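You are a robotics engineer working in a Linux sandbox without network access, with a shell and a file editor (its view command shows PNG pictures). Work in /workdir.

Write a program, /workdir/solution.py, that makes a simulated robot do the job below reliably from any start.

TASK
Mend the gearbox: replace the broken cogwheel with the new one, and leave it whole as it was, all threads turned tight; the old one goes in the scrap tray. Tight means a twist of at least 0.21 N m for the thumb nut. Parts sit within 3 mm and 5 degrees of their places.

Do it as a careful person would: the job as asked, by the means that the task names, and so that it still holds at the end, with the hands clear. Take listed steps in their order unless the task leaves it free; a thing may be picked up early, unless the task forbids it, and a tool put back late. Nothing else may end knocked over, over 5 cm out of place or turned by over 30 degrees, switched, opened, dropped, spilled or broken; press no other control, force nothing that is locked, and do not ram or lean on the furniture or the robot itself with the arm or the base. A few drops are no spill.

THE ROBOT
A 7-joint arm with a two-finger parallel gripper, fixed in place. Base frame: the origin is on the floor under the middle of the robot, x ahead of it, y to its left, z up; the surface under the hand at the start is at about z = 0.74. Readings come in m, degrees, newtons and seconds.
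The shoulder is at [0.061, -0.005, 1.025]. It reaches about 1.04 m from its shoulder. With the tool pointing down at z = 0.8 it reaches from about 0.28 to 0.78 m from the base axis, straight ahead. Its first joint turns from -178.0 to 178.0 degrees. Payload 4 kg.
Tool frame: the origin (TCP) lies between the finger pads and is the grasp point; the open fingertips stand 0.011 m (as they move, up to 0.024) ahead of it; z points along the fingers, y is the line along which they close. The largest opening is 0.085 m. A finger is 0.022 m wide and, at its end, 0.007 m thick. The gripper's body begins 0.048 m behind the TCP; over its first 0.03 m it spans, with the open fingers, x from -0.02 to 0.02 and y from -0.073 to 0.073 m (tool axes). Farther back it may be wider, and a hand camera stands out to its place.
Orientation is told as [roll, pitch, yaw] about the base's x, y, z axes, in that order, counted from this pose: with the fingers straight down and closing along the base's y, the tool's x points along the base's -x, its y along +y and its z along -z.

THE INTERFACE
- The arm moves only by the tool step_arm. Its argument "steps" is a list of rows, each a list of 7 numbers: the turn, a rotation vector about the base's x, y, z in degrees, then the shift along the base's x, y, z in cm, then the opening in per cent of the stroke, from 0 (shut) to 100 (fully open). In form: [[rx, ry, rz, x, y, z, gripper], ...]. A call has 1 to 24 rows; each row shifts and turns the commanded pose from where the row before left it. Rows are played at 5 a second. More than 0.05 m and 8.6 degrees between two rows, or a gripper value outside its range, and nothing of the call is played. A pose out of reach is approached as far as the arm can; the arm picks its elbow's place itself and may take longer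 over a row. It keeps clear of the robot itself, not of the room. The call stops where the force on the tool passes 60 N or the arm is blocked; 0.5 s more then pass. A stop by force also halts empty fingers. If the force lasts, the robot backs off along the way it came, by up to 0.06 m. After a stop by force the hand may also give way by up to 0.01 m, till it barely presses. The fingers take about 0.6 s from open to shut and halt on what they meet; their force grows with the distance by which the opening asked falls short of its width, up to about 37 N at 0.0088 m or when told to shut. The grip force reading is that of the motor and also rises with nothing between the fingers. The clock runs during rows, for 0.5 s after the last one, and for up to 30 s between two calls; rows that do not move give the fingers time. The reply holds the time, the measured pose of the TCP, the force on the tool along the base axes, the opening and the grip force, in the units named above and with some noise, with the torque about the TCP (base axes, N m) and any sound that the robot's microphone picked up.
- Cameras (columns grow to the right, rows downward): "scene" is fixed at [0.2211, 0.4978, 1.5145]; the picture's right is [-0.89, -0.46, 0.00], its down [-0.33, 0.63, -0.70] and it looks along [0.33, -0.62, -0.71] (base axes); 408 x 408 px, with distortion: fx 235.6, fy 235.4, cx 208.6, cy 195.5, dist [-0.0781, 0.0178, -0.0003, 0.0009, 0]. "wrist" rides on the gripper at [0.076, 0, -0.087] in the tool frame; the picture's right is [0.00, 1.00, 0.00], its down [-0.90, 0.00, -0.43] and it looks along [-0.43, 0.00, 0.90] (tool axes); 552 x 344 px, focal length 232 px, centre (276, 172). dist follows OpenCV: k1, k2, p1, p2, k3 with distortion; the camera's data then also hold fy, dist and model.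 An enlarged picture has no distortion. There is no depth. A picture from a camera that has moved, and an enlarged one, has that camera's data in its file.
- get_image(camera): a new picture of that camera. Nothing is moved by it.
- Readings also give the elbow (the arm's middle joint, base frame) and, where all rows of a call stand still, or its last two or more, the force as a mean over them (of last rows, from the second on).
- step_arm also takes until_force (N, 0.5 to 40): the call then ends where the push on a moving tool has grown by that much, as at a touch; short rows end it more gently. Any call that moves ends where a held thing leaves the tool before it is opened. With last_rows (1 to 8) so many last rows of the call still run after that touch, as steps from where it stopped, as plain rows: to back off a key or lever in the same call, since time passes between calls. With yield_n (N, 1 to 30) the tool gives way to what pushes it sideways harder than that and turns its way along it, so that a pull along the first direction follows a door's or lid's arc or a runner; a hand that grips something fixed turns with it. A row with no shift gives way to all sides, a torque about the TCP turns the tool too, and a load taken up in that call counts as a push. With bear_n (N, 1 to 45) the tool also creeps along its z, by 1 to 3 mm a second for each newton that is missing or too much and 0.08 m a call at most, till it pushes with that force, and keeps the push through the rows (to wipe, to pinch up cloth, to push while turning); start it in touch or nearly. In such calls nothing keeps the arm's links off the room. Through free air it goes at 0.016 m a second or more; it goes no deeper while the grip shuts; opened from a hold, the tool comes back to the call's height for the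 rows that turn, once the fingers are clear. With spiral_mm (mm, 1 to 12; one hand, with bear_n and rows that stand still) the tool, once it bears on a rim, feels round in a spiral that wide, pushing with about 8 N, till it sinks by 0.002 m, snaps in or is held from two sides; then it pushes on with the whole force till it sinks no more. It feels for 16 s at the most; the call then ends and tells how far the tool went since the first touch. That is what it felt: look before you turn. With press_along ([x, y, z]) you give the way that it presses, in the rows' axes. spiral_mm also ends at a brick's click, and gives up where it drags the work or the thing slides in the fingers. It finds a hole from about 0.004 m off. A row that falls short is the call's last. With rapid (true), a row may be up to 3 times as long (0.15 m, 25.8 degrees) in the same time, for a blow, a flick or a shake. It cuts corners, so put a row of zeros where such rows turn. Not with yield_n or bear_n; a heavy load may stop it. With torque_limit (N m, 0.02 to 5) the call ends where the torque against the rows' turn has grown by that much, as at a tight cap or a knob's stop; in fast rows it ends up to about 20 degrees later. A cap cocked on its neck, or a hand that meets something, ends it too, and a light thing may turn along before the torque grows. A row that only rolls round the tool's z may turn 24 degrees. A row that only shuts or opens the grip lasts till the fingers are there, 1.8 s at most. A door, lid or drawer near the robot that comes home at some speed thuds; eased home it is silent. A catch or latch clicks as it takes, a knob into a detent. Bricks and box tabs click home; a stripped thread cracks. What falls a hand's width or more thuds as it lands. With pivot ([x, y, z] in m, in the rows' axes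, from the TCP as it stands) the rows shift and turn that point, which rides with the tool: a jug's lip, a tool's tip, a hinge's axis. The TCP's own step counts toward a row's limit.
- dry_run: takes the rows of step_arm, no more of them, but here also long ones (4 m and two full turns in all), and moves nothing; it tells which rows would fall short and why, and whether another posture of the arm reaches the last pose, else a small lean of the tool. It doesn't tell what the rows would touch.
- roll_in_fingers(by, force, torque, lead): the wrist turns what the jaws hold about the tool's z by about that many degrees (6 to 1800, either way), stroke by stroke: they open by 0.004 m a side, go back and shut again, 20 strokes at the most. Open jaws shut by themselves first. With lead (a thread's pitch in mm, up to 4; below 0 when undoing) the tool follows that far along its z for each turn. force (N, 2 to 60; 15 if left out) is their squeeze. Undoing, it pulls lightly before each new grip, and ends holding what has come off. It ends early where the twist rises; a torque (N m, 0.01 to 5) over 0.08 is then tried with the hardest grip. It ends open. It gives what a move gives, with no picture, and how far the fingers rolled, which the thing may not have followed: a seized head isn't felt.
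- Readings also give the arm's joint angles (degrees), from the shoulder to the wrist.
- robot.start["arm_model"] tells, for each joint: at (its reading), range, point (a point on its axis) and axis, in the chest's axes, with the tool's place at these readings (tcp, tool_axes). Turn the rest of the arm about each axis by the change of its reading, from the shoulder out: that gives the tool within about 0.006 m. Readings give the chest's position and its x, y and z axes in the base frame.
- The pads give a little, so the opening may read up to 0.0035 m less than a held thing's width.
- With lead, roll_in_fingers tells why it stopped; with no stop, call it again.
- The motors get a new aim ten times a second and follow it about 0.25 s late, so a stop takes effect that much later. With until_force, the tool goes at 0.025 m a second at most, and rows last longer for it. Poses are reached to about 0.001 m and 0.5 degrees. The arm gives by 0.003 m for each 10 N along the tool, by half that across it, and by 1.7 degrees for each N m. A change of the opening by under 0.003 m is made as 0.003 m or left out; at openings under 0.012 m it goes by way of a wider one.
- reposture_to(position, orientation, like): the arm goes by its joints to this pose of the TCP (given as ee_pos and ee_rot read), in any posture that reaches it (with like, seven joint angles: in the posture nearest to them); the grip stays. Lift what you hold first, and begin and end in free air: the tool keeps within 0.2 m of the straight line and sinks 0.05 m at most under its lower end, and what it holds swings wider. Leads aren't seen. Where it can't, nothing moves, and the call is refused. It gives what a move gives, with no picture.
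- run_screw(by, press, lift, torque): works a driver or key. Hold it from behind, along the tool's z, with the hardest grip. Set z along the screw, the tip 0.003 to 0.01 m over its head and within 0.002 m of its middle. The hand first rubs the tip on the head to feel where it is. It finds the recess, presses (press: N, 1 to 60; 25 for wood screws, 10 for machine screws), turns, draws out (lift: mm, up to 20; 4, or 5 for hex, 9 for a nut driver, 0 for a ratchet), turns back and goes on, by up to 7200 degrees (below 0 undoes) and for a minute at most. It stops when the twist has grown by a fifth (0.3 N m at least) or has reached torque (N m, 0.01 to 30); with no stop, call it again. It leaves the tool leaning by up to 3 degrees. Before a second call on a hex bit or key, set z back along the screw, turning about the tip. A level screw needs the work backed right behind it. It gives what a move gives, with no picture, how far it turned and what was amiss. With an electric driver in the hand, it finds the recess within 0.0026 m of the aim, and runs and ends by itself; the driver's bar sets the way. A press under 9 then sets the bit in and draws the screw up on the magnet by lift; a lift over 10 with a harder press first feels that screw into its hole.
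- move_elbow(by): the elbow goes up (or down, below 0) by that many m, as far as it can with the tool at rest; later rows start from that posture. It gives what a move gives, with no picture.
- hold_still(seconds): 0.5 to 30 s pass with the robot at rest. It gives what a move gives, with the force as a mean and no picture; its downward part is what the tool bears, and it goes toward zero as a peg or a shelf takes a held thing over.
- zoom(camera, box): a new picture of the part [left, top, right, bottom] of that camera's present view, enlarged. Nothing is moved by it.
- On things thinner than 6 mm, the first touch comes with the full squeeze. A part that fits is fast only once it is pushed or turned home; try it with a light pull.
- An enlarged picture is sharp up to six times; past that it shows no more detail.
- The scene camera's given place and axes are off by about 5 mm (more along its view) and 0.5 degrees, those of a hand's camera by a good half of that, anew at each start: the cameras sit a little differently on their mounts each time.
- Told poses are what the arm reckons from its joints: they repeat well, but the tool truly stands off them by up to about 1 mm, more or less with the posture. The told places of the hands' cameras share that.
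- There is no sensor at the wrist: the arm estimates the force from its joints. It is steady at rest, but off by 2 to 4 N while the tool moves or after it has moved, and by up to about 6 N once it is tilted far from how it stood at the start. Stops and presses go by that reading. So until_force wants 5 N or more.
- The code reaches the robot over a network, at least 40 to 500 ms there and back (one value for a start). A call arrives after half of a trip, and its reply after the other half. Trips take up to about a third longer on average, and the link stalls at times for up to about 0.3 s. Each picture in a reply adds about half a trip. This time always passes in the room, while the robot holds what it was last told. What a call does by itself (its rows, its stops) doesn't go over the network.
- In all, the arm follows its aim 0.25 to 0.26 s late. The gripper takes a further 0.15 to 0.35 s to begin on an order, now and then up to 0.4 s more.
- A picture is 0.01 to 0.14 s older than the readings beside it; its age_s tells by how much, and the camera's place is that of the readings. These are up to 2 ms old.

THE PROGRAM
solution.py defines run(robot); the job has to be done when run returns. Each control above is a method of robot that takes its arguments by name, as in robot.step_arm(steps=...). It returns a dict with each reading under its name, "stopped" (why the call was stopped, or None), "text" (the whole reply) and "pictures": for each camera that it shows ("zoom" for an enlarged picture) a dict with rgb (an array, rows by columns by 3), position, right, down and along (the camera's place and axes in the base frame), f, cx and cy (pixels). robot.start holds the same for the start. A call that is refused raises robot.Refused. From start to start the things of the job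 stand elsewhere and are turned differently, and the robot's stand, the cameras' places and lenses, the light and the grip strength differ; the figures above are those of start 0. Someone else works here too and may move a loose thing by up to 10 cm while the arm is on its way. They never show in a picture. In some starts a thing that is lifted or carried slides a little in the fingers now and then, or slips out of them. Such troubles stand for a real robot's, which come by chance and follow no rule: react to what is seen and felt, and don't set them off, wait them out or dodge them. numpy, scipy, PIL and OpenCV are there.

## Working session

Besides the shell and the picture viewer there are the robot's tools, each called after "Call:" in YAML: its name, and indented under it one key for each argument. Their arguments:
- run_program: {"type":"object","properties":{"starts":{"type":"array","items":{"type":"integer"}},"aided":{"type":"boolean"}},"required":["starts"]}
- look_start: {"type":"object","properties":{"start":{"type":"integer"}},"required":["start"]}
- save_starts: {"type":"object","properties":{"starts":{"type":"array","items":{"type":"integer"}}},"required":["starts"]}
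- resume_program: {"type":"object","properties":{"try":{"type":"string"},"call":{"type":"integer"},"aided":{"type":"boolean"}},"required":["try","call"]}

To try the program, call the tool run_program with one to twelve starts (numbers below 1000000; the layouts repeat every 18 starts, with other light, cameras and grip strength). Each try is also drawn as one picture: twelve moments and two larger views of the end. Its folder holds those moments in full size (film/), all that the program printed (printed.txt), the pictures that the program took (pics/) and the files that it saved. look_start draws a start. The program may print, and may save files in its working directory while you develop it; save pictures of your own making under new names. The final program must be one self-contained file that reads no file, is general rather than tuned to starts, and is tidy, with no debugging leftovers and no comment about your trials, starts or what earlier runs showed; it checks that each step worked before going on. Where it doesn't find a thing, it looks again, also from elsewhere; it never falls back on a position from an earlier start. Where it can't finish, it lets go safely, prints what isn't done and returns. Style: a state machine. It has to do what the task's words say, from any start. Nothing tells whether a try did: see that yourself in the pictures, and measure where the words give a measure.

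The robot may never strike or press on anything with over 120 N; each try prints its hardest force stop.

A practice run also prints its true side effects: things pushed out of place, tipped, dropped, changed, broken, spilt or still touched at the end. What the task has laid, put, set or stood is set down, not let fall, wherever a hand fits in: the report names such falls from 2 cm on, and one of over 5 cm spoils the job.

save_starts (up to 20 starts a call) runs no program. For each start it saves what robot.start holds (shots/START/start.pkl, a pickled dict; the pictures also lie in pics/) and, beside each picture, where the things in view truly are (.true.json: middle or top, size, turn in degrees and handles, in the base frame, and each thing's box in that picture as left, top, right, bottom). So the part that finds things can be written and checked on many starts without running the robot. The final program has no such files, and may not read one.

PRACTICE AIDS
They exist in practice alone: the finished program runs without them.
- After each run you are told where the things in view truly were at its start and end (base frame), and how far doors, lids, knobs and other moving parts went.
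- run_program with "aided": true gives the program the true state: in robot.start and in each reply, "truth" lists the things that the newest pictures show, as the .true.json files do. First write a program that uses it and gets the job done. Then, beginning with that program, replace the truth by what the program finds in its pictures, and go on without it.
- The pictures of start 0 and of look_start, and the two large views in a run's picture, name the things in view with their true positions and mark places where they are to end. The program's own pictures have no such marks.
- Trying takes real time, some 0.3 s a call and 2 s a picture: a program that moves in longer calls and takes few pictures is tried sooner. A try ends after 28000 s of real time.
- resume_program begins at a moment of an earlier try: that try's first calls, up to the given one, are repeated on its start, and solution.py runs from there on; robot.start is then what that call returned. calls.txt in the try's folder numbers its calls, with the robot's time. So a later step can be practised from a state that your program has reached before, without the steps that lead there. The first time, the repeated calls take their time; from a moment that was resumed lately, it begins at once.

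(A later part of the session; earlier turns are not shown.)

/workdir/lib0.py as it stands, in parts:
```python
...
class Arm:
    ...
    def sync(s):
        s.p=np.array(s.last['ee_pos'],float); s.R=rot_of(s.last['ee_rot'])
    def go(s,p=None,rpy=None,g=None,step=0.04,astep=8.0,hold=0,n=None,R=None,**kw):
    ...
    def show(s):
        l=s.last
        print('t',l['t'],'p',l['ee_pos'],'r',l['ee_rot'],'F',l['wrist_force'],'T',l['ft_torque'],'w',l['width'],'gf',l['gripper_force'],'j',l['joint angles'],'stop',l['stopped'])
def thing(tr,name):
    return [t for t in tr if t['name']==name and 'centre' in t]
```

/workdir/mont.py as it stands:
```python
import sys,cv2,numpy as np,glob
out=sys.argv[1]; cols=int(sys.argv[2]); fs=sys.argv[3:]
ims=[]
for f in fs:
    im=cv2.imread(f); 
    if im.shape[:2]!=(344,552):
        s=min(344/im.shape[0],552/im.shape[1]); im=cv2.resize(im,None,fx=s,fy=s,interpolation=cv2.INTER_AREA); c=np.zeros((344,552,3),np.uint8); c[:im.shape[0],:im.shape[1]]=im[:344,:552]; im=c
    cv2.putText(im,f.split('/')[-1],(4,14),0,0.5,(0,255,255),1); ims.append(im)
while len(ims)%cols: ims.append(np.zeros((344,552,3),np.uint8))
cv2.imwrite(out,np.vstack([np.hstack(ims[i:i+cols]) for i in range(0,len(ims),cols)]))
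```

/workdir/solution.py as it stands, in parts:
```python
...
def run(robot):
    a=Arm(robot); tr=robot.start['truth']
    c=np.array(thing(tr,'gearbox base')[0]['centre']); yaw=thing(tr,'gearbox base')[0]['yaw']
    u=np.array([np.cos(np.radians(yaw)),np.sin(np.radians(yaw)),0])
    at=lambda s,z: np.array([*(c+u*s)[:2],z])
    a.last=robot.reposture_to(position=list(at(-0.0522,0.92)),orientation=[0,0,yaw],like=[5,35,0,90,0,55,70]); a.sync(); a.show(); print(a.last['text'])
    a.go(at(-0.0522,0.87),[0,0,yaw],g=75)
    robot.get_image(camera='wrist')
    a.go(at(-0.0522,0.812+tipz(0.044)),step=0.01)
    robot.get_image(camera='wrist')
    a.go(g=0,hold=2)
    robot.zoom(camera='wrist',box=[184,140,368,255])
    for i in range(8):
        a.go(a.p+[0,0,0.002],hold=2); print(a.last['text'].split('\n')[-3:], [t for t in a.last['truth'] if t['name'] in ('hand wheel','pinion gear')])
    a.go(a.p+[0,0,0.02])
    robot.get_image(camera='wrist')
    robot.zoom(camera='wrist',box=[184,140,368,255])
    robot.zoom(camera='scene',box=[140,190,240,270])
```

```bash
cd /workdir; d=$(ls -d runs/* | tail -1); cat $d/printed.txt | cut -c1-330; python3 mont.py pics/m.png 3 $(ls $d/pics/*.png | tail -n +3)
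```

```text
t 12.3 p [0.5519, 0.0651, 0.9199] r [0.0, -0.1, -110.0] F [-1.9, -1.2, 1.8] T [0.17, -0.39, 0.08] w 0.0851 gf 0.1 j [9.3, 31.7, 2.9, 87.4, -1.6, 60.9, 63.9] stop None
t: 12.3
ee_pos: [0.5519, 0.0651, 0.9199]
ee_rot: [0.0, -0.1, -110.0]
wrist_force: [-1.9, -1.2, 1.8]
ft_torque: [0.17, -0.39, 0.08]
width: 0.0851
gripper_force: 0.1
joint angles: [9.3, 31.7, 2.9, 87.4, -1.6, 60.9, 63.9]
elbow: [0.2801, 0.0301, 1.3821]
chest position: [-0.0001, -0.0, 1.025]
chest axes: [[1.0, 0.0, 0.0], [0.0, 1.0, 0.0], [0.0, 0.0, 1.0]]
t 13.3 p [0.5522, 0.0651, 0.8702] r [0.0, -0.1, -110.0] F [-0.3, -0.8, 1.9] T [0.17, -0.04, 0.01] w 0.064 gf 0.1 j [9.0, 35.5, 2.5, 91.1, -1.6, 53.5, 63.9] stop None
t 15.0 p [0.5521, 0.065, 0.8347] r [0.0, -0.1, -110.0] F [-0.6, -1.1, 2.4] T [0.11, -0.16, 0.27] w 0.064 gf 0.0 j [8.8, 38.5, 2.1, 93.3, -1.6, 48.2, 63.9] stop None
t 17.4 p [0.5519, 0.0648, 0.8344] r [0.0, -0.1, -110.0] F [-0.6, -1.3, 2.7] T [0.15, -0.13, 0.25] w 0.0429 gf 36.6 j [8.8, 38.5, 2.1, 93.4, -1.6, 48.2, 63.9] stop None
t 18.9 p [0.5519, 0.0648, 0.8354] r [0.0, -0.2, -110.0] F [-1.2, -0.9, 0.4] T [0.02, -0.2, 0.09] w 0.0429 gf 37.3 j [8.8, 38.4, 2.1, 93.3, -1.6, 48.3, 63.9] stop None
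["joints allow a turn about the tool's z of: [290.0, -160.0]", 'chest position: [-0.0001, -0.0, 1.025]', 'chest axes: [[1.0, 0.0, 0.0], [0.0, 1.0, 0.0], [0.0, 0.0, 1.0]]'] [{'name': 'pinion gear', 'centre': [0.552, 0.065, 0.79], 'size': [0.045, 0.045, 0.062], 'yaw': -110.0, 'tilt': 0, 'foot_top_z': [0.759, 0.821]}, {'name': 'han
t 20.9 p [0.5521, 0.0648, 0.8377] r [0.0, -0.1, -110.0] F [-0.2, -0.2, 1.6] T [-0.08, 0.06, -0.01] w 0.0429 gf 36.7 j [8.8, 38.2, 2.1, 93.2, -1.6, 48.7, 63.9] stop None
['chest position: [-0.0001, -0.0, 1.025]', 'chest axes: [[1.0, 0.0, 0.0], [0.0, 1.0, 0.0], [0.0, 0.0, 1.0]]', 'heard: pop'] [{'name': 'pinion gear', 'centre': [0.552, 0.065, 0.789], 'size': [0.045, 0.045, 0.062], 'yaw': -110.0, 'tilt': 0, 'foot_top_z': [0.758, 0.82]}, {'name': 'hand wheel', 'centre': [0.552, 0.065, 0.821], 'size
t 22.9 p [0.5519, 0.0647, 0.8403] r [0.0, -0.1, -110.0] F [-0.7, -0.4, -0.4] T [0.09, 0.0, 0.01] w 0.0429 gf 36.8 j [8.8, 38.0, 2.1, 93.0, -1.5, 49.0, 63.9] stop None
["joints allow a turn about the tool's z of: [290.0, -160.0]", 'chest position: [-0.0001, -0.0, 1.025]', 'chest axes: [[1.0, 0.0, 0.0], [0.0, 1.0, 0.0], [0.0, 0.0, 1.0]]'] [{'name': 'pinion gear', 'centre': [0.552, 0.065, 0.789], 'size': [0.045, 0.045, 0.062], 'yaw': -110.0, 'tilt': 0, 'foot_top_z': [0.758, 0.82]}, {'name': 'han
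t 24.2 p [0.5522, 0.065, 0.8424] r [0.0, -0.1, -110.0] F [0.2, -0.6, 1.0] T [0.06, 0.07, 0.07] w 0.0429 gf 36.7 j [8.8, 37.8, 2.1, 92.9, -1.5, 49.3, 63.8] stop None
["joints allow a turn about the tool's z of: [290.0, -160.0]", 'chest position: [-0.0001, -0.0, 1.025]', 'chest axes: [[1.0, 0.0, 0.0], [0.0, 1.0, 0.0], [0.0, 0.0, 1.0]]'] [{'name': 'pinion gear', 'centre': [0.552, 0.065, 0.789], 'size': [0.045, 0.045, 0.062], 'yaw': -110.0, 'tilt': 0, 'foot_top_z': [0.758, 0.82]}, {'name': 'han
t 25.4 p [0.5521, 0.0645, 0.8443] r [0.0, -0.1, -110.0] F [-0.3, -0.5, -0.3] T [0.04, -0.06, -0.09] w 0.0429 gf 36.6 j [8.8, 37.6, 2.1, 92.8, -1.5, 49.6, 63.8] stop None
["joints allow a turn about the tool's z of: [290.0, -160.0]", 'chest position: [-0.0001, -0.0, 1.025]', 'chest axes: [[1.0, 0.0, 0.0], [0.0, 1.0, 0.0], [0.0, 0.0, 1.0]]'] [{'name': 'pinion gear', 'centre': [0.552, 0.065, 0.789], 'size': [0.045, 0.045, 0.062], 'yaw': -110.0, 'tilt': 0, 'foot_top_z': [0.758, 0.82]}, {'name': 'han
t 26.7 p [0.552, 0.065, 0.8461] r [0.0, -0.1, -110.0] F [0.1, -0.8, -0.2] T [0.19, 0.0, -0.16] w 0.0429 gf 36.7 j [8.8, 37.5, 2.1, 92.7, -1.5, 49.8, 63.8] stop None
["joints allow a turn about the tool's z of: [290.0, -160.0]", 'chest position: [-0.0001, -0.0, 1.025]', 'chest axes: [[1.0, 0.0, 0.0], [0.0, 1.0, 0.0], [0.0, 0.0, 1.0]]'] [{'name': 'pinion gear', 'centre': [0.552, 0.065, 0.789], 'size': [0.045, 0.045, 0.062], 'yaw': -110.0, 'tilt': 0, 'foot_top_z': [0.758, 0.82]}, {'name': 'han
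t 27.9 p [0.552, 0.0646, 0.8481] r [0.0, -0.1, -110.0] F [-1.0, 0.3, 0.8] T [0.0, -0.13, -0.1] w 0.0429 gf 36.5 j [8.7, 37.3, 2.1, 92.6, -1.5, 50.1, 63.8] stop None
["joints allow a turn about the tool's z of: [290.0, -160.0]", 'chest position: [-0.0001, -0.0, 1.025]', 'chest axes: [[1.0, 0.0, 0.0], [0.0, 1.0, 0.0], [0.0, 0.0, 1.0]]'] [{'name': 'pinion gear', 'centre': [0.552, 0.065, 0.789], 'size': [0.045, 0.045, 0.062], 'yaw': -110.0, 'tilt': 0, 'foot_top_z': [0.758, 0.82]}, {'name': 'han
t 29.1 p [0.5519, 0.0648, 0.8501] r [0.0, -0.1, -110.0] F [-1.4, -0.3, 0.8] T [0.17, -0.28, -0.08] w 0.0429 gf 37.0 j [8.7, 37.1, 2.1, 92.5, -1.4, 50.4, 63.8] stop None
["joints allow a turn about the tool's z of: [290.0, -160.0]", 'chest position: [-0.0001, -0.0, 1.025]', 'chest axes: [[1.0, 0.0, 0.0], [0.0, 1.0, 0.0], [0.0, 0.0, 1.0]]'] [{'name': 'pinion gear', 'centre': [0.552, 0.065, 0.789], 'size': [0.045, 0.045, 0.062], 'yaw': -110.0, 'tilt': 0, 'foot_top_z': [0.758, 0.82]}, {'name': 'han
t 30.0 p [0.5515, 0.0653, 0.8701] r [0.0, -0.1, -110.0] F [0.4, -1.2, 0.4] T [0.17, 0.06, -0.07] w 0.0429 gf 36.7 j [8.7, 35.4, 2.0, 91.3, -1.3, 53.3, 63.6] stop None
```

View /workdir/pics/m.png

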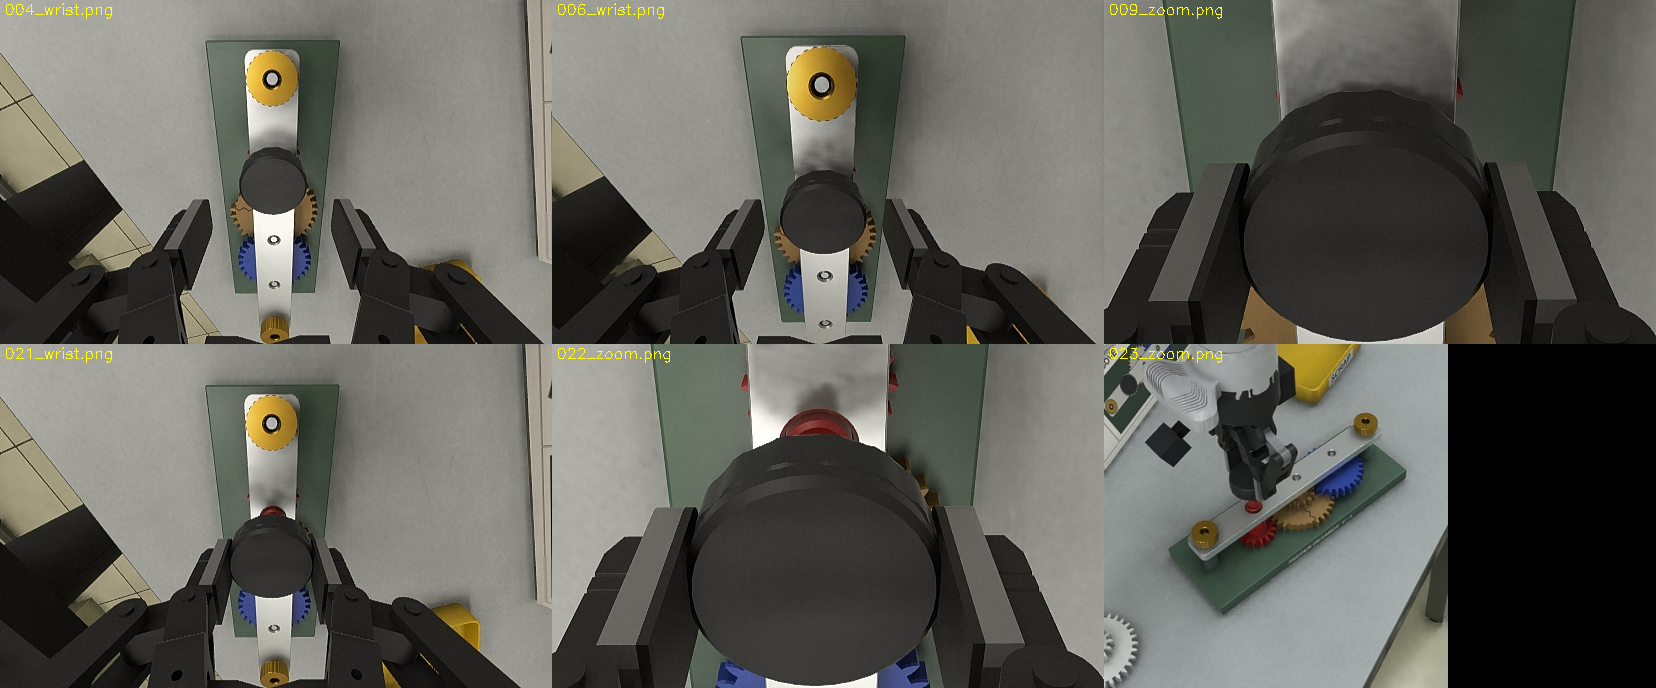

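```bash
cd /workdir; cat >> lib0.py <<'E'
def tipz(w): return np.sqrt(0.05706**2-(w/2-0.005)**2)-0.043+0.011
def extra(r):
    std=('t:','ee_','wrist_f','ft_','width','gripper_f','joint','elbow','chest')
    e=[l for l in r['text'].split('\n') if not l.startswith(std)]
    if e: print('   >>',e)
def tru(r,*names):
    print('   T',[(t['name'],t['centre'],t['yaw'],t['tilt']) for t in r['truth'] if t['name'] in names and 'centre' in t])
E
sed -i "s/print('t',l\['t'\].*/print('t',l['t'],'p',l['ee_pos'],'r',l['ee_rot'],'F',l['wrist_force'],'Tz',l['ft_torque'][2],'w',l['width'],'gf',l['gripper_force'],'j7',l['joint angles'][6],l['stopped'] or ''); extra(l)/" lib0.py
cat lib0.py > solution.py; cat >> solution.py <<'E'
def run(robot):
    a=Arm(robot); tr=robot.start['truth']
    c=np.array(thing(tr,'gearbox base')[0]['centre']); yaw=thing(tr,'gearbox base')[0]['yaw']
    u=np.array([np.cos(np.radians(yaw)),np.sin(np.radians(yaw)),0])
    at=lambda s,z: np.array([*(c+u*s)[:2],z])
    a.last=robot.reposture_to(position=list(at(-0.0522,0.88)),orientation=[0,0,yaw],like=[5,35,0,90,0,55,70]); a.sync(); a.show()
    a.go(at(-0.0522,0.812+tipz(0.044)),[0,0,yaw],step=0.01,g=75)
    a.go(g=0,hold=1)
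    a.go(a.p+[0,0,0.03],step=0.005)
    a.go([0.68,0.13,0.87]); a.go([0.68,0.13,0.775]); a.go([0.68,0.13,0.76],until_force=6); tru(a.last,'hand wheel')
    a.go(g=75,hold=1); a.go(a.p+[0,0,0.1])
    a.go(at(-0.115,0.87),g=55); robot.get_image(camera='wrist')
    a.go(at(-0.115,0.8075+tipz(0.028)),step=0.01)
    for k in range(3):
        a.last=robot.roll_in_fingers(by=-720,force=25,lead=-1.25); a.sync(); a.show(); tru(a.last,'thumb nut')
        r=robot.get_image(camera='wrist');tru(r,'thumb nut')
        if a.last['gripper_force']>5: break
E
```

```text
(no output)
```

Call:
run_program:
  starts: [0]
  aided: true

```text
start 0: the program ran to its end; ended at 237 s after 18 calls; force stops 0; side effects: none; picture: runs/005_start0/film.png
truly, at the start (base frame, m): gearbox base middle [0.534, 0.016, 0.777], turned -110.0 degrees; pinion gear middle [0.552, 0.065, 0.789], turned -110.0 degrees; cogwheel middle [0.624, 0.259, 0.758], turned 69.0 degrees; output gear middle [0.513, -0.041, 0.782], turned -110.0 degrees; bearing bar middle [0.534, 0.016, 0.801], turned -110.0 degrees; thumb nut middle [0.574, 0.124, 0.813], turned -110.0 degrees; thumb nut middle [0.495, -0.092, 0.813], turned -110.0 degrees; hand wheel middle [0.552, 0.065, 0.818], turned -110.0 degrees; broken cogwheel middle [0.532, 0.008, 0.777], turned -110.0 degrees; scrap tray top [0.658, -0.22, 0.744], turned -90.0 degrees; scrap tray middle [0.658, -0.22, 0.755], turned -90.0 degrees
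truly, at the end (base frame, m): gearbox base middle [0.534, 0.016, 0.777], turned -110.0 degrees; pinion gear middle [0.552, 0.065, 0.789], turned -110.0 degrees; cogwheel middle [0.624, 0.259, 0.758], turned 69.0 degrees; output gear middle [0.513, -0.041, 0.782], turned -110.0 degrees; bearing bar middle [0.534, 0.016, 0.801], turned -110.0 degrees; thumb nut middle [0.574, 0.124, 0.821], turned -150.0 degrees; thumb nut middle [0.495, -0.092, 0.813], turned -110.0 degrees; hand wheel middle [0.681, 0.13, 0.748], turned -110.0 degrees; broken cogwheel middle [0.532, 0.009, 0.777], turned -110.0 degrees; scrap tray top [0.658, -0.22, 0.744], turned -90.0 degrees; leaflet middle [0.872, 0.037, 0.873], turned -82.0 degrees; scrap tray middle [0.658, -0.22, 0.755], turned -90.0 degrees
.9 p [0.5524, 0.0647, 0.8656] r [-0.2, 0.4, -110.0] F [-1.9, -0.3, -0.6] Tz 0.1 w 0.0429 gf 36.8 j7 64.8 
   >> ['heard: pop']
t 19.4 p [0.6808, 0.1295, 0.8705] r [-0.2, 0.3, -110.0] F [-0.9, -1.0, 1.5] Tz 0.05 w 0.0429 gf 36.6 j7 60.5 
t 20.6 p [0.6806, 0.1293, 0.7758] r [-0.1, 0.4, -110.0] F [-1.4, -0.8, 1.8] Tz 0.02 w 0.0429 gf 36.5 j7 60.6 
t 22.2 p [0.6807, 0.1292, 0.7652] r [-0.1, 0.4, -110.0] F [-0.4, 0.0, 1.4] Tz 0.03 w 0.0429 gf 36.5 j7 60.6 stopped in row 1: the force on the tool changed by as much as was asked; the commanded pose now lies on the row's line, as far along as the tool got
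   >> ["stopped in row 1: the force on the tool changed by as much as was asked; the commanded pose now lies on the row's line, as far along as the tool got"]
   T [('hand wheel', [0.681, 0.13, 0.748], -110.0, 0)]
t 23.7 p [0.6807, 0.1292, 0.7652] r [-0.1, 0.4, -110.0] F [-0.4, -0.2, 1.1] Tz 0.05 w 0.0644 gf 0.0 j7 60.6 
   >> ['mean force: [-0.41, -0.14, 1.18]']
t 24.9 p [0.6803, 0.1293, 0.8653] r [-0.1, 0.4, -110.0] F [0.5, -2.1, 0.3] Tz -0.08 w 0.0644 gf 0.1 j7 60.0 
t 26.2 p [0.5727, 0.1244, 0.8701] r [0.1, 0.5, -110.0] F [0.4, -1.6, 1.8] Tz -0.15 w 0.0474 gf 0.0 j7 58.0 
t 27.9 p [0.5732, 0.124, 0.8312] r [-0.1, 0.4, -110.0] F [-1.5, -0.2, 1.2] Tz 0.08 w 0.0474 gf 0.0 j7 59.1 
t 100.8 p [0.5738, 0.125, 0.8348] r [-0.4, 0.4, -109.8] F [-0.5, -0.2, 2.2] Tz -0.05 w 0.0407 gf 0.0 j7 49.3 
   >> ['mean force: [-0.51, -0.21, 2.08]', 'fingers rolled: -720.0', 'strokes: 6']
   T [('thumb nut', [0.574, 0.124, 0.816], -110.0, 0), ('thumb nut', [0.495, -0.092, 0.813], -110.0, 0)]
   T [('thumb nut', [0.574, 0.124, 0.816], -110.0, 0), ('thumb nut', [0.495, -0.092, 0.813], -110.0, 0)]
t 174.5 p [0.5741, 0.1244, 0.8367] r [-1.3, 1.1, -109.8] F [-1.6, -1.1, 1.1] Tz 0.09 w 0.0407 gf 0.0 j7 48.3 
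   >> ['mean force: [-1.59, -0.96, 0.98]', 'fingers rolled: -720.0', 'strokes: 6']
   T [('thumb nut', [0.574, 0.124, 0.818], -110.0, 0), ('thumb nut', [0.495, -0.092, 0.813], -110.0, 0)]
   T [('thumb nut', [0.574, 0.124, 0.818], -110.0, 0), ('thumb nut', [0.495, -0.092, 0.813], -110.0, 0)]
t 237.1 p [0.5738, 0.1245, 0.8379] r [0.8, 0.4, 30.5] F [0.1, -0.6, 0.9] Tz 0.07 w 0.0407 gf 0.0 j7 165.2 
   >> ['mean force: [0.02, -0.64, 0.91]', 'fingers rolled: -680.0', 'strokes: 5']
   T [('thumb nut', [0.574, 0.124, 0.821], -150.0, 0), ('thumb nut', [0.495, -0.092, 0.813], -110.0, 0)]
   T [('thumb nut', [0.574, 0.124, 0.821], -150.0, 0), ('thumb nut', [0.495, -0.092, 0.813], -110.0, 0)]
```

```bash
cd /workdir; cat runs/005_start0/calls.txt | tail -8; cat lib0.py > solution.py; cat >> solution.py <<'E'
def run(robot):
    a=Arm(robot); a.show(); a.g=48
    for k in range(3):
        a.last=robot.roll_in_fingers(by=-720,force=25,lead=-1.25); a.sync(); a.show(); tru(a.last,'thumb nut')
        r=robot.get_image(camera='wrist');tru(r,'thumb nut')
        if a.last['gripper_force']>5: break
    robot.zoom(camera='wrist',box=[214,160,338,237])
    a.go(a.p+[0,0,0.03],g=0,step=0.005)
    r=robot.get_image(camera='wrist');tru(r,'thumb nut')
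    robot.zoom(camera='wrist',box=[214,160,338,237])
E
```

```text
11 26.4 s get_image
12 27.9 s step_arm
13 100.8 s roll_in_fingers
14 101.0 s get_image
15 174.5 s roll_in_fingers
16 174.9 s get_image
17 237.1 s roll_in_fingers
18 237.2 s get_image
```

Call:
resume_program:
  try: "005_start0"
  call: 18
  aided: true

```text
start 0: the program ran to its end; ended at 287 s after 6 calls; force stops 0; side effects: drive nut is still touched; picture: runs/006_start0/film.png
truly, at the start (base frame, m): gearbox base middle [0.534, 0.016, 0.777], turned -110.0 degrees; pinion gear middle [0.552, 0.065, 0.789], turned -110.0 degrees; cogwheel middle [0.624, 0.259, 0.758], turned 69.0 degrees; output gear middle [0.513, -0.041, 0.782], turned -110.0 degrees; bearing bar middle [0.534, 0.016, 0.801], turned -110.0 degrees; thumb nut middle [0.574, 0.124, 0.813], turned -110.0 degrees; thumb nut middle [0.495, -0.092, 0.813], turned -110.0 degrees; hand wheel middle [0.552, 0.065, 0.818], turned -110.0 degrees; broken cogwheel middle [0.532, 0.008, 0.777], turned -110.0 degrees; scrap tray top [0.658, -0.22, 0.744], turned -90.0 degrees; scrap tray middle [0.658, -0.22, 0.755], turned -90.0 degrees
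truly, at the end (base frame, m): gearbox base middle [0.534, 0.016, 0.777], turned -110.0 degrees; pinion gear middle [0.552, 0.065, 0.789], turned -110.0 degrees; cogwheel middle [0.624, 0.259, 0.758], turned 69.0 degrees; output gear middle [0.513, -0.041, 0.782], turned -110.0 degrees; bearing bar middle [0.534, 0.016, 0.801], turned -110.0 degrees; thumb nut middle [0.574, 0.125, 0.858], turned 107.0 degrees; thumb nut middle [0.495, -0.092, 0.813], turned -110.0 degrees; hand wheel middle [0.681, 0.13, 0.748], turned -110.0 degrees; broken cogwheel middle [0.531, 0.009, 0.777], turned -110.0 degrees; scrap tray top [0.658, -0.22, 0.744], turned -90.0 degrees; leaflet middle [0.872, 0.037, 0.873], turned -82.0 degrees; scrap tray middle [0.658, -0.22, 0.755], turned -90.0 degrees
t 237.2 p [0.5739, 0.1245, 0.838] r [0.8, 0.4, 30.5] F [0.0, -0.6, 0.9] Tz 0.07 w 0.0407 gf 0.0 j7 165.2 
   >> ['taken']
t 283.5 p [0.5741, 0.1247, 0.8443] r [0.9, 0.0, 35.2] F [-0.4, 0.4, -0.9] Tz -0.05 w 0.0263 gf 36.5 j7 169.6 it has come off its thread and is still held
   >> ['fingers rolled: -361.0', 'strokes: 5', 'stopped: it has come off its thread and is still held']
   T [('thumb nut', [0.574, 0.125, 0.828], 107.0, 1), ('thumb nut', [0.495, -0.092, 0.813], -110.0, 0)]
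   T [('thumb nut', [0.574, 0.125, 0.828], 107.0, 1), ('thumb nut', [0.495, -0.092, 0.813], -110.0, 0)]
t 286.0 p [0.5742, 0.1246, 0.8744] r [0.9, 0.0, 35.2] F [0.4, -0.1, 0.3] Tz -0.07 w 0.0263 gf 36.7 j7 171.1 
   T [('thumb nut', [0.574, 0.125, 0.858], 107.0, 1), ('thumb nut', [0.495, -0.092, 0.813], -110.0, 0)]
```

```bash
cd /workdir; d=$(ls -d runs/* | tail -1); python3 mont.py pics/m.png 3 $(ls $d/pics/*.png | tail -n 6)
```

```text
(no output)
```

View /workdir/pics/m.png

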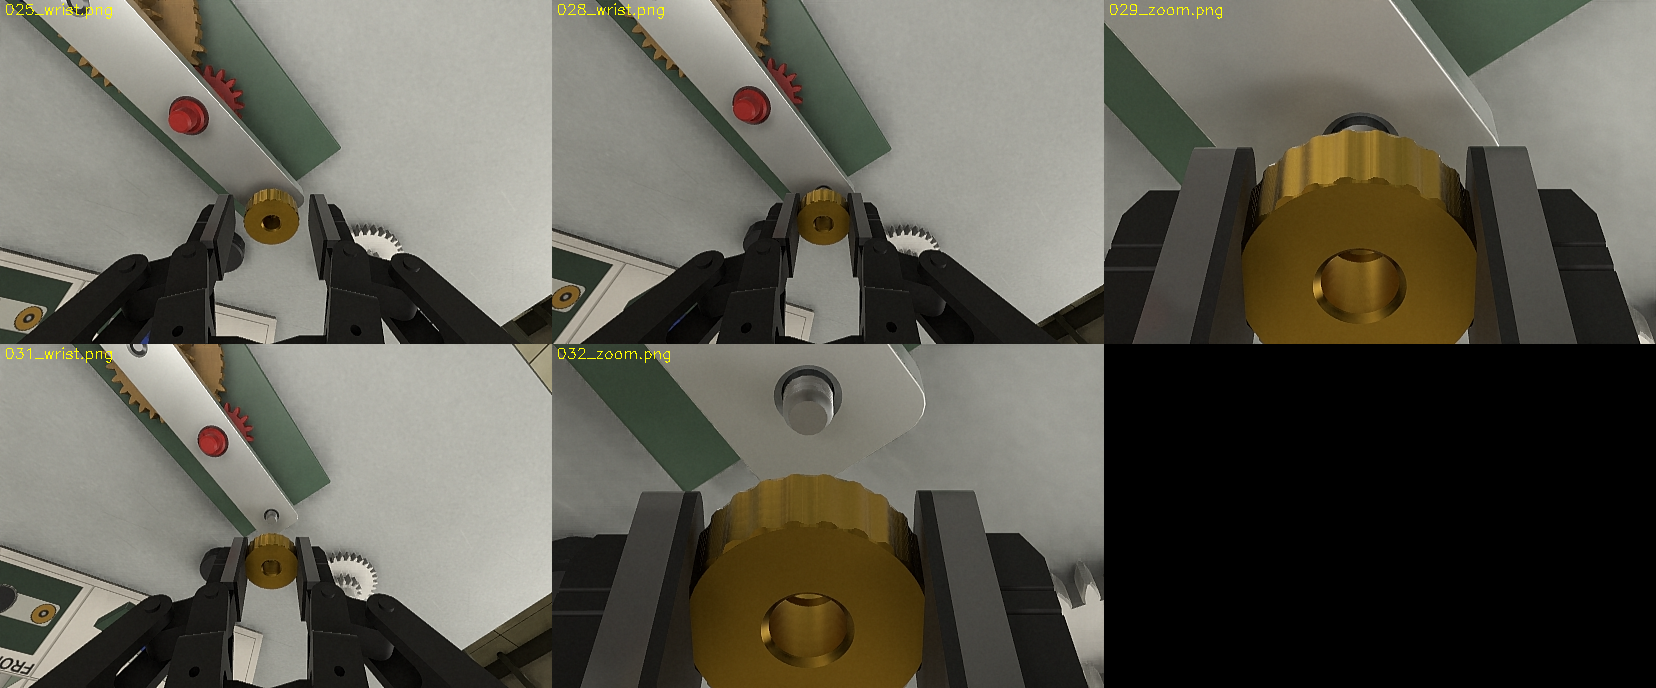

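```bash
cd /workdir; cat > lib1.py <<'E'
import numpy as np, cv2, pickle, time
from scipy.spatial.transform import Rotation as Rot
R0=np.diag([-1.,1.,-1.])
def rot_of(rpy): return Rot.from_euler('xyz',rpy,degrees=True).as_matrix()@R0
def tipz(w): return np.sqrt(0.05706**2-(w/2-0.005)**2)-0.043+0.011
def extra(r):
    std=('t:','ee_','wrist_f','ft_','width','gripper_f','joint','elbow','chest','taken')
    return [l[:110] for l in r['text'].split('\n') if not l.startswith(std)] or ''
def thing(tr,name): return [t for t in tr if t['name']==name and 'centre' in t]
def tru(r,*names):
    print('   T',[(t['name'],t['centre'],t['yaw'],t['tilt']) for t in r['truth'] if t['name'] in names and 'centre' in t])
class Arm:
    def __init__(s,robot):
        s.r=robot; s.last=robot.start; s.g=0.0 if s.last['gripper_force']>5 else min(100,s.last['width']/0.00085)
    @property
    def p(s): return np.array(s.last['ee_pos'])
    @property
    def R(s): return rot_of(s.last['ee_rot'])
    @property
    def j7(s): return s.last['joint angles'][6]
    def rows(s,rows,tag='',**kw):
        rows=[[float(x) for x in r] for r in rows]
        for i in range(0,len(rows),24):
            s.last=s.r.step_arm(steps=rows[i:i+24],**kw)
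            if s.last['stopped']: break
        s.show(tag); return s.last
    def shift(s,d,rv=(0,0,0),step=0.045,hold=0,tag='',**kw):
        d=np.array(d,float); rv=np.array(rv,float)
        n=max(1,int(np.ceil(np.linalg.norm(d)/step)),int(np.ceil(np.linalg.norm(rv)/8.4)))
        return s.rows([[*(rv/n),*(d*100/n),s.g]]*n+[[0,0,0,0,0,0,s.g]]*hold,tag,**kw)
    def go(s,p,yaw=None,g=None,fine=0,**kw):
        if g is not None: s.g=g
        if yaw is None: yaw=s.last['ee_rot'][2]
        for k in range(1+fine):
            rv=Rot.from_matrix(rot_of([0,0,yaw])@s.R.T).as_rotvec(degrees=True); d=np.array(p)-s.p
            if k and np.linalg.norm(d)<0.0003 and np.linalg.norm(rv)<0.25: break
            s.shift(d,rv,**kw)
    def grip(s,g,tag='grip'):
        s.g=g; return s.rows([[0,0,0,0,0,0,g]],tag)
    def roll(s,deg,dz=0,pre=(),post=(),tag='roll',**kw):
        n=int(np.ceil(abs(deg)/23.5)); ax=-s.R[:,2]
        return s.rows(list(pre)+[[*(ax*deg/n),0,0,dz*100/n,s.g]]*n+list(post),tag,**kw)
    def show(s,tag=''):
        l=s.last
        print(tag,'t',l['t'],l['ee_pos'],l['ee_rot'],'F',l['wrist_force'],'Tz',l['ft_torque'][2],'w',l['width'],l['gripper_force'],'j7',l['joint angles'][6],extra(l))
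    def put(s,xy,z,g,name):
        s.go([*xy,s.p[2]]); s.go([*xy,z+0.005]); s.shift([0,0,-0.012],until_force=6); s.grip(g); s.shift([0,0,0.08]); tru(s.r.get_image(camera='wrist'),name)
E
cat lib1.py > solution.py; cat >> solution.py <<'E'
def run(robot):
    a=Arm(robot); tr=robot.start['truth']
    c=np.array(thing(tr,'gearbox base')[0]['centre']); yaw=thing(tr,'gearbox base')[0]['yaw']
    u=np.array([np.cos(np.radians(yaw)),np.sin(np.radians(yaw)),0])
    at=lambda s,z: np.array([*(c+u*s)[:2],z])
    t0=time.time()
    a.last=robot.reposture_to(position=list(at(-0.0522,0.88)),orientation=[0,0,yaw],like=[5,35,0,90,0,55,70]); a.show()
    a.go(at(-0.0522,0.812+tipz(0.044)),yaw,step=0.02,g=75)
    a.grip(0); a.shift([0,0,0.03],step=0.005)
    a.put([0.70,0.13],0.7645,75,'hand wheel')
    for s,park in((-0.115,[0.53,0.27]),(0.115,[0.55,-0.2])):
        a.go([*a.p[:2],0.87]); a.go(at(s,0.87),g=45)
        a.roll(-160-a.j7)
        a.go(at(s,0.8075+tipz(0.028)),step=0.02,fine=2)
        for k in range(9):
            a.grip(0)
            try: a.roll(320,dz=0.0011)
            except robot.Refused as e: print(e); a.roll(320); a.shift([0,0,0.0011])
            if k>=5:
                a.shift([0,0,0.003],hold=2,tag='pull'); tru(robot.get_image(camera='wrist'),'thumb nut')
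                if a.last['wrist_force'][2]>-4: break
                a.shift([0,0,-0.003])
            a.grip(42); a.roll(-160-a.j7)
        print('real',time.time()-t0)
        a.shift([0,0,0.025]); a.roll(60-a.j7)
        a.put(park,0.766,50,'thumb nut')
    print('real',time.time()-t0)
E
```

```text
(no output)
```

Call:
run_program:
  starts: [0]
  aided: true

```text
start 0: the program ran to its end; ended at 242 s after 100 calls; force stops 0; side effects: none; picture: runs/007_start0/film.png
truly, at the start (base frame, m): gearbox base middle [0.534, 0.016, 0.777], turned -110.0 degrees; pinion gear middle [0.552, 0.065, 0.789], turned -110.0 degrees; cogwheel middle [0.624, 0.259, 0.758], turned 69.0 degrees; output gear middle [0.513, -0.041, 0.782], turned -110.0 degrees; bearing bar middle [0.534, 0.016, 0.801], turned -110.0 degrees; thumb nut middle [0.574, 0.124, 0.813], turned -110.0 degrees; thumb nut middle [0.495, -0.092, 0.813], turned -110.0 degrees; hand wheel middle [0.552, 0.065, 0.818], turned -110.0 degrees; broken cogwheel middle [0.532, 0.008, 0.777], turned -110.0 degrees; scrap tray top [0.658, -0.22, 0.744], turned -90.0 degrees; scrap tray middle [0.658, -0.22, 0.755], turned -90.0 degrees
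truly, at the end (base frame, m): gearbox base middle [0.534, 0.016, 0.777], turned -110.0 degrees; pinion gear middle [0.552, 0.065, 0.789], turned -110.0 degrees; cogwheel middle [0.624, 0.259, 0.758], turned 69.0 degrees; output gear middle [0.514, -0.042, 0.782], turned -110.0 degrees; bearing bar middle [0.535, 0.016, 0.801], turned -110.0 degrees; thumb nut middle [0.53, 0.269, 0.747], turned -129.0 degrees; thumb nut middle [0.549, -0.201, 0.747], turned -126.0 degrees; hand wheel middle [0.7, 0.13, 0.748], turned -110.0 degrees; broken cogwheel middle [0.532, 0.008, 0.777], turned -110.0 degrees; scrap tray top [0.658, -0.22, 0.744], turned -90.0 degrees; scrap tray middle [0.658, -0.22, 0.755], turned -90.0 degrees; yellow plug middle [0.515, -0.38, 0.747], turned -90.0 degrees; red plug middle [0.514, -0.43, 0.747], turned -90.0 degrees; leaflet middle [0.872, 0.037, 0.873], turned -82.0 degrees
0.4944, -0.0923, 0.8387] [-1.4, 0.0, 70.6] F [-1.1, -2.8, 0.8] Tz 0.22 w 0.0355 0.1 j7 -48.5 
grip t 210.9 [0.4942, -0.0933, 0.8387] [-1.7, 0.0, 71.0] F [-0.2, -2.5, -0.2] Tz -0.03 w 0.0281 36.5 j7 -47.8 ['mean force: [-0.93, -2.08, 0.29]']
roll t 216.4 [0.4931, -0.0925, 0.8399] [-0.7, -1.2, 31.0] F [-3.0, -1.7, 2.1] Tz 0.0 w 0.0281 37.0 j7 161.2 
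pull t 217.7 [0.4931, -0.0925, 0.8399] [-0.7, -1.1, 31.0] F [-2.7, -2.1, -5.7] Tz -0.03 w 0.0281 36.9 j7 161.2 ['mean force: [-2.61, -2.14, -5.58]']
   T [('thumb nut', [0.53, 0.269, 0.747], -129.0, 0), ('thumb nut', [0.495, -0.092, 0.82], 14.0, 0)]
 t 218.7 [0.4932, -0.0925, 0.8399] [-0.6, -1.1, 31.0] F [-3.7, -2.3, -1.5] Tz 0.0 w 0.0281 36.5 j7 161.3 
grip t 220.4 [0.4933, -0.0925, 0.84] [-0.6, -1.1, 31.0] F [-0.9, -0.5, 1.6] Tz 0.02 w 0.0359 0.0 j7 161.4 ['mean force: [-1.22, -0.8, 1.1]']
roll t 225.4 [0.4947, -0.0917, 0.8403] [-1.6, -0.2, 69.5] F [-0.7, -1.0, 0.8] Tz -0.04 w 0.0359 0.0 j7 -49.3 
grip t 226.7 [0.4948, -0.092, 0.8402] [-1.5, -0.2, 69.6] F [-0.5, -1.0, 0.9] Tz -0.06 w 0.0281 36.4 j7 -49.2 ['mean force: [-0.69, -1.02, 0.86]']
roll t 231.5 [0.4943, -0.0929, 0.842] [-0.7, -1.5, 29.7] F [-2.7, 2.3, 0.6] Tz -0.03 w 0.0281 36.9 j7 160.8 
pull t 232.7 [0.4941, -0.0922, 0.8447] [-0.8, -1.4, 29.4] F [-0.8, -2.2, -1.0] Tz -0.12 w 0.0281 36.6 j7 160.5 ['mean force: [-0.81, -1.59, -0.72]']
   T [('thumb nut', [0.53, 0.269, 0.747], -129.0, 0), ('thumb nut', [0.495, -0.092, 0.825], -25.0, 1)]
real 375.31735372543335
 t 233.8 [0.4939, -0.0924, 0.8702] [-0.8, -1.4, 29.4] F [1.0, -2.0, -0.7] Tz 0.06 w 0.0281 36.6 j7 161.7 
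roll t 235.7 [0.4944, -0.0921, 0.8707] [1.4, -0.6, -72.3] F [-0.4, -2.1, -1.5] Tz 0.02 w 0.0281 36.8 j7 106.2 
 t 237.0 [0.55, -0.2, 0.8701] [-0.1, 0.1, -72.2] F [-0.2, -0.4, 2.2] Tz 0.0 w 0.0281 37.1 j7 117.7 
 t 238.3 [0.5497, -0.1998, 0.7708] [-0.3, 0.1, -72.2] F [0.0, -1.9, 1.1] Tz 0.2 w 0.0281 36.7 j7 114.8 
 t 239.5 [0.5497, -0.2, 0.7678] [-0.3, 0.1, -72.2] F [-0.7, -1.2, 2.2] Tz 0.17 w 0.0281 36.8 j7 114.8 ['stopped in row 1: the force on the tool changed by as much as was asked; the commanded pose now lies on the ro']
grip t 240.7 [0.5497, -0.2, 0.7677] [-0.3, 0.1, -72.2] F [-0.4, -1.6, 1.8] Tz 0.16 w 0.0429 0.1 j7 114.8 ['mean force: [-0.48, -1.47, 1.86]']
 t 241.9 [0.5505, -0.1998, 0.8478] [-0.1, 0.0, -72.1] F [1.1, -1.1, 2.1] Tz -0.04 w 0.0429 0.0 j7 116.7 
   T [('thumb nut', [0.53, 0.269, 0.747], -129.0, 0), ('thumb nut', [0.549, -0.201, 0.747], -126.0, 0)]
real 384.1139373779297
```

```bash
cd /workdir; d=$(ls -d runs/* | tail -1); head -62 $d/printed.txt
```

```text
 t 12.3 [0.5518, 0.0649, 0.8802] [-0.1, -0.1, -110.1] F [-1.3, -0.9, 1.3] Tz 0.16 w 0.0851 0.1 j7 64.8 
 t 13.6 [0.5518, 0.0651, 0.834] [-0.2, -0.1, -110.1] F [-0.5, -0.1, 0.9] Tz 0.07 w 0.064 0.1 j7 64.8 
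grip t 15.3 [0.5519, 0.0652, 0.8345] [0.2, 0.2, -110.1] F [-1.9, -1.4, 1.3] Tz 0.03 w 0.0429 36.3 j7 65.0 ['mean force: [-1.51, -1.19, 1.39]']
 t 17.2 [0.552, 0.0654, 0.8645] [0.2, 0.3, -110.1] F [-0.9, -2.3, -0.8] Tz -0.19 w 0.0429 36.1 j7 64.7 ['heard: pop']
 t 18.6 [0.6997, 0.1302, 0.8644] [-0.1, 0.0, -110.1] F [-0.5, -2.2, 0.4] Tz 0.03 w 0.0429 36.6 j7 59.8 
 t 19.9 [0.7006, 0.1299, 0.7706] [0.1, 0.1, -110.1] F [-0.2, -0.7, 0.7] Tz -0.06 w 0.0429 36.7 j7 60.8 
 t 21.2 [0.7004, 0.1297, 0.7645] [0.0, 0.1, -110.1] F [-0.5, -0.2, 0.9] Tz 0.11 w 0.0429 37.1 j7 60.8 ['stopped in row 1: the force on the tool changed by as much as was asked; the commanded pose now lies on the ro']
grip t 22.5 [0.7002, 0.1295, 0.7645] [0.0, 0.1, -110.1] F [-0.7, -0.6, 0.3] Tz 0.07 w 0.0644 0.1 j7 60.8 ['mean force: [-0.74, -0.52, 0.43]']
 t 23.7 [0.7006, 0.1299, 0.8448] [0.0, 0.1, -110.1] F [-0.3, -0.8, 2.5] Tz 0.14 w 0.0644 0.1 j7 60.3 
   T [('hand wheel', [0.7, 0.13, 0.748], -110.0, 0)]
 t 24.8 [0.7001, 0.1305, 0.8689] [0.2, -0.4, -110.1] F [-0.9, -1.1, 0.3] Tz -0.01 w 0.0644 0.0 j7 59.9 
 t 26.8 [0.5742, 0.1231, 0.8707] [-0.3, -0.1, -109.7] F [-1.2, -1.1, 1.4] Tz -0.11 w 0.0385 0.0 j7 58.5 
roll t 30.8 [0.5738, 0.123, 0.8704] [0.0, 0.4, 31.5] F [-0.9, -0.7, 2.2] Tz -0.03 w 0.0385 0.1 j7 -122.0 
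 t 32.6 [0.5728, 0.1243, 0.8329] [0.1, 0.3, 31.8] F [-0.5, -0.3, 0.8] Tz 0.06 w 0.0385 0.2 j7 -120.2 
 t 33.4 [0.5738, 0.125, 0.832] [0.1, -0.2, 31.3] F [-0.6, -0.7, 0.6] Tz 0.01 w 0.0385 0.1 j7 -120.3 
 t 34.3 [0.5731, 0.1233, 0.8307] [0.1, -0.1, 31.3] F [-0.6, -1.8, 1.6] Tz 0.06 w 0.0385 0.0 j7 -120.0 
grip t 35.5 [0.5727, 0.1242, 0.8307] [0.1, -0.1, 31.4] F [-3.2, -0.3, 0.9] Tz 0.07 w 0.0266 36.2 j7 -120.0 ['mean force: [-2.05, -1.12, 1.19]']
roll t 40.7 [0.5724, 0.1246, 0.8316] [0.2, 0.0, -8.0] F [-2.1, 2.8, -0.9] Tz 0.06 w 0.0266 37.2 j7 120.1 
grip t 42.8 [0.5726, 0.1246, 0.8317] [0.2, 0.0, -7.8] F [-0.1, -1.8, 1.4] Tz -0.03 w 0.0355 0.1 j7 120.4 ['mean force: [-0.44, -0.97, 1.0]']
roll t 47.7 [0.5733, 0.1241, 0.8322] [-0.2, 0.0, 70.9] F [-0.8, -0.4, 1.5] Tz -0.08 w 0.0355 0.1 j7 -84.2 
grip t 49.1 [0.5735, 0.1237, 0.8322] [-0.1, 0.0, 71.0] F [0.0, -0.6, 1.7] Tz -0.12 w 0.0274 37.3 j7 -84.1 ['mean force: [-0.33, -0.55, 1.72]']
roll t 54.2 [0.5724, 0.1238, 0.8331] [0.1, -0.2, 31.2] F [-3.0, 3.5, -4.5] Tz -0.06 w 0.0266 37.2 j7 148.9 
grip t 56.3 [0.5725, 0.1237, 0.8333] [0.1, -0.2, 31.3] F [-0.8, -1.6, 1.3] Tz 0.04 w 0.0355 0.0 j7 149.1 ['mean force: [-1.96, 0.18, 0.05]']
roll t 61.4 [0.573, 0.1239, 0.834] [-0.4, -0.1, 82.1] F [-1.5, -1.8, -0.9] Tz 0.06 w 0.0355 0.1 j7 -69.3 
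grip t 62.7 [0.5735, 0.1235, 0.8339] [-0.4, -0.1, 82.2] F [0.7, -1.9, 0.2] Tz 0.08 w 0.0281 37.0 j7 -69.2 ['mean force: [-0.27, -1.85, -0.13]']
roll t 67.7 [0.5727, 0.1235, 0.8343] [0.2, -0.5, 42.2] F [-2.5, 1.6, -3.6] Tz -0.07 w 0.0281 37.1 j7 158.1 
grip t 69.3 [0.5728, 0.1235, 0.8344] [0.2, -0.4, 42.3] F [-1.0, -0.8, 0.7] Tz 0.15 w 0.0355 0.1 j7 158.3 ['mean force: [-1.74, -0.66, 0.05]']
roll t 74.5 [0.5728, 0.124, 0.8358] [-0.4, -0.4, 83.4] F [-0.1, -0.6, 0.4] Tz 0.05 w 0.0355 0.0 j7 -69.6 
grip t 75.8 [0.5733, 0.1237, 0.8357] [-0.5, -0.4, 83.8] F [1.8, -1.5, 0.5] Tz 0.09 w 0.0281 37.0 j7 -69.2 ['mean force: [0.76, -1.12, 0.5]']
roll t 80.8 [0.5728, 0.1235, 0.8366] [0.0, -0.8, 43.8] F [-0.4, -0.3, 1.3] Tz -0.05 w 0.0278 36.6 j7 159.8 
grip t 82.0 [0.5728, 0.1233, 0.8367] [0.1, -0.8, 43.7] F [-0.7, -1.0, 1.6] Tz -0.06 w 0.0355 0.0 j7 159.9 ['mean force: [-0.74, -0.65, 1.49]']
roll t 87.4 [0.5732, 0.1231, 0.8373] [-0.6, -0.5, 83.6] F [-1.2, 0.1, 0.2] Tz -0.07 w 0.0355 0.1 j7 -66.8 
grip t 88.7 [0.5735, 0.123, 0.8372] [-0.8, -0.5, 83.7] F [0.0, -0.8, 0.4] Tz -0.02 w 0.0278 37.2 j7 -66.7 ['mean force: [-0.65, -0.34, 0.35]']
roll t 93.7 [0.573, 0.1238, 0.838] [0.1, -1.2, 44.0] F [-1.6, -0.1, 0.0] Tz 0.09 w 0.0266 36.7 j7 161.1 
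grip t 94.8 [0.5733, 0.1233, 0.8381] [0.1, -1.2, 43.9] F [-0.9, -1.4, 0.5] Tz 0.07 w 0.0359 0.2 j7 161.2 ['mean force: [-1.1, -1.07, 0.39]']
roll t 99.8 [0.573, 0.1237, 0.8384] [-1.0, -0.6, 82.1] F [-1.1, -1.2, 0.3] Tz 0.05 w 0.0359 0.0 j7 -70.2 
grip t 101.1 [0.5734, 0.1238, 0.8384] [-1.0, -0.6, 82.3] F [-0.6, -1.2, 0.8] Tz 0.04 w 0.0266 36.6 j7 -70.1 ['mean force: [-1.06, -1.19, 0.79]']
roll t 106.1 [0.5725, 0.1238, 0.8397] [0.0, -1.5, 42.6] F [-1.3, -0.3, 0.8] Tz -0.02 w 0.0263 37.1 j7 158.9 
pull t 107.3 [0.5725, 0.1239, 0.8397] [-0.1, -1.4, 42.4] F [0.1, -1.2, -6.8] Tz -0.02 w 0.0263 36.5 j7 158.8 ['mean force: [0.18, -0.94, -5.33]']
   T [('thumb nut', [0.574, 0.124, 0.82], 6.0, 0), ('thumb nut', [0.495, -0.092, 0.813], -110.0, 0)]
 t 108.4 [0.5725, 0.1239, 0.8397] [-0.1, -1.3, 42.4] F [-1.3, -2.3, -0.4] Tz -0.01 w 0.0266 36.9 j7 158.8 
grip t 109.5 [0.5726, 0.1239, 0.8399] [-0.1, -1.4, 42.4] F [-0.6, -1.4, 1.0] Tz -0.06 w 0.0359 0.1 j7 158.8 ['mean force: [-0.84, -1.72, 0.78]']
roll t 114.6 [0.5727, 0.1242, 0.8395] [-1.2, -1.0, 83.9] F [-1.0, -1.4, 0.8] Tz 0.01 w 0.0359 0.1 j7 -67.6 
grip t 116.0 [0.573, 0.1238, 0.8397] [-1.2, -1.0, 83.8] F [-0.4, -1.2, 1.3] Tz -0.02 w 0.0274 36.8 j7 -67.6 ['mean force: [-0.65, -1.2, 1.2]']
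roll t 121.0 [0.5726, 0.1234, 0.8409] [-0.1, -1.4, 44.0] F [-1.3, 0.6, 1.9] Tz 0.03 w 0.0266 36.8 j7 159.4 
pull t 122.3 [0.5726, 0.1234, 0.844] [-0.2, -1.4, 43.8] F [-0.6, -1.7, 1.0] Tz -0.01 w 0.0266 36.4 j7 159.3 ['mean force: [-0.66, -1.7, 1.17]']
   T [('thumb nut', [0.574, 0.124, 0.824], -29.0, 2), ('thumb nut', [0.495, -0.092, 0.813], -110.0, 0)]
real 231.67681646347046
 t 123.4 [0.5728, 0.1233, 0.8688] [-0.1, -1.4, 43.9] F [-2.1, -1.5, 0.3] Tz -0.01 w 0.0266 36.8 j7 160.3 
roll t 126.1 [0.5727, 0.1232, 0.8684] [1.3, 0.1, -56.3] F [-1.8, 0.0, -0.4] Tz 0.09 w 0.0266 36.7 j7 97.2 
 t 128.3 [0.5306, 0.2696, 0.8686] [0.0, -0.1, -56.6] F [-0.8, 0.2, 0.6] Tz 0.07 w 0.0266 36.7 j7 80.8 
 t 129.6 [0.53, 0.2706, 0.7715] [0.1, -0.1, -56.6] F [-0.7, -1.8, 0.3] Tz 0.12 w 0.0266 37.0 j7 78.0 
 t 130.8 [0.5299, 0.2702, 0.7673] [0.0, -0.1, -56.6] F [-2.1, 0.3, 2.4] Tz 0.06 w 0.0266 37.1 j7 77.9 ['stopped in row 1: the force on the tool changed by as much as was asked; the commanded pose now lies on the ro']
grip t 132.1 [0.53, 0.2702, 0.7673] [0.0, -0.1, -56.6] F [-1.8, 0.4, 1.9] Tz 0.06 w 0.0429 0.1 j7 77.9 ['mean force: [-1.85, 0.37, 1.96]']
 t 133.9 [0.5293, 0.2706, 0.8463] [0.0, -0.1, -56.6] F [-2.1, -0.3, 2.3] Tz 0.07 w 0.0429 0.1 j7 79.7 
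   T [('thumb nut', [0.53, 0.269, 0.747], -129.0, 0), ('thumb nut', [0.495, -0.092, 0.813], -110.0, 0)]
 t 135.1 [0.5292, 0.2707, 0.8709] [0.1, 0.4, -56.6] F [-1.2, -1.0, 0.1] Tz -0.09 w 0.0429 0.1 j7 80.7 
 t 137.6 [0.4949, -0.0921, 0.8694] [0.3, 0.0, -56.5] F [-1.2, -0.1, 0.4] Tz -0.06 w 0.0381 0.1 j7 119.7 
roll t 142.2 [0.4954, -0.0916, 0.8694] [-0.6, -0.5, 23.6] F [-1.1, -1.1, 0.3] Tz -0.12 w 0.0381 0.0 j7 -95.4 
 t 144.0 [0.4948, -0.0921, 0.832] [0.0, 0.0, 23.9] F [-0.9, -2.0, 1.4] Tz 0.02 w 0.0381 0.0 j7 -93.1 
 t 144.9 [0.4948, -0.0922, 0.8318] [0.5, 0.1, 23.4] F [0.0, -2.4, 1.2] Tz -0.12 w 0.0381 0.0 j7 -93.5 
 t 145.7 [0.4947, -0.0922, 0.8318] [0.0, 0.0, 23.4] F [-1.1, -2.7, 0.2] Tz 0.02 w 0.0381 0.1 j7 -93.5 
```

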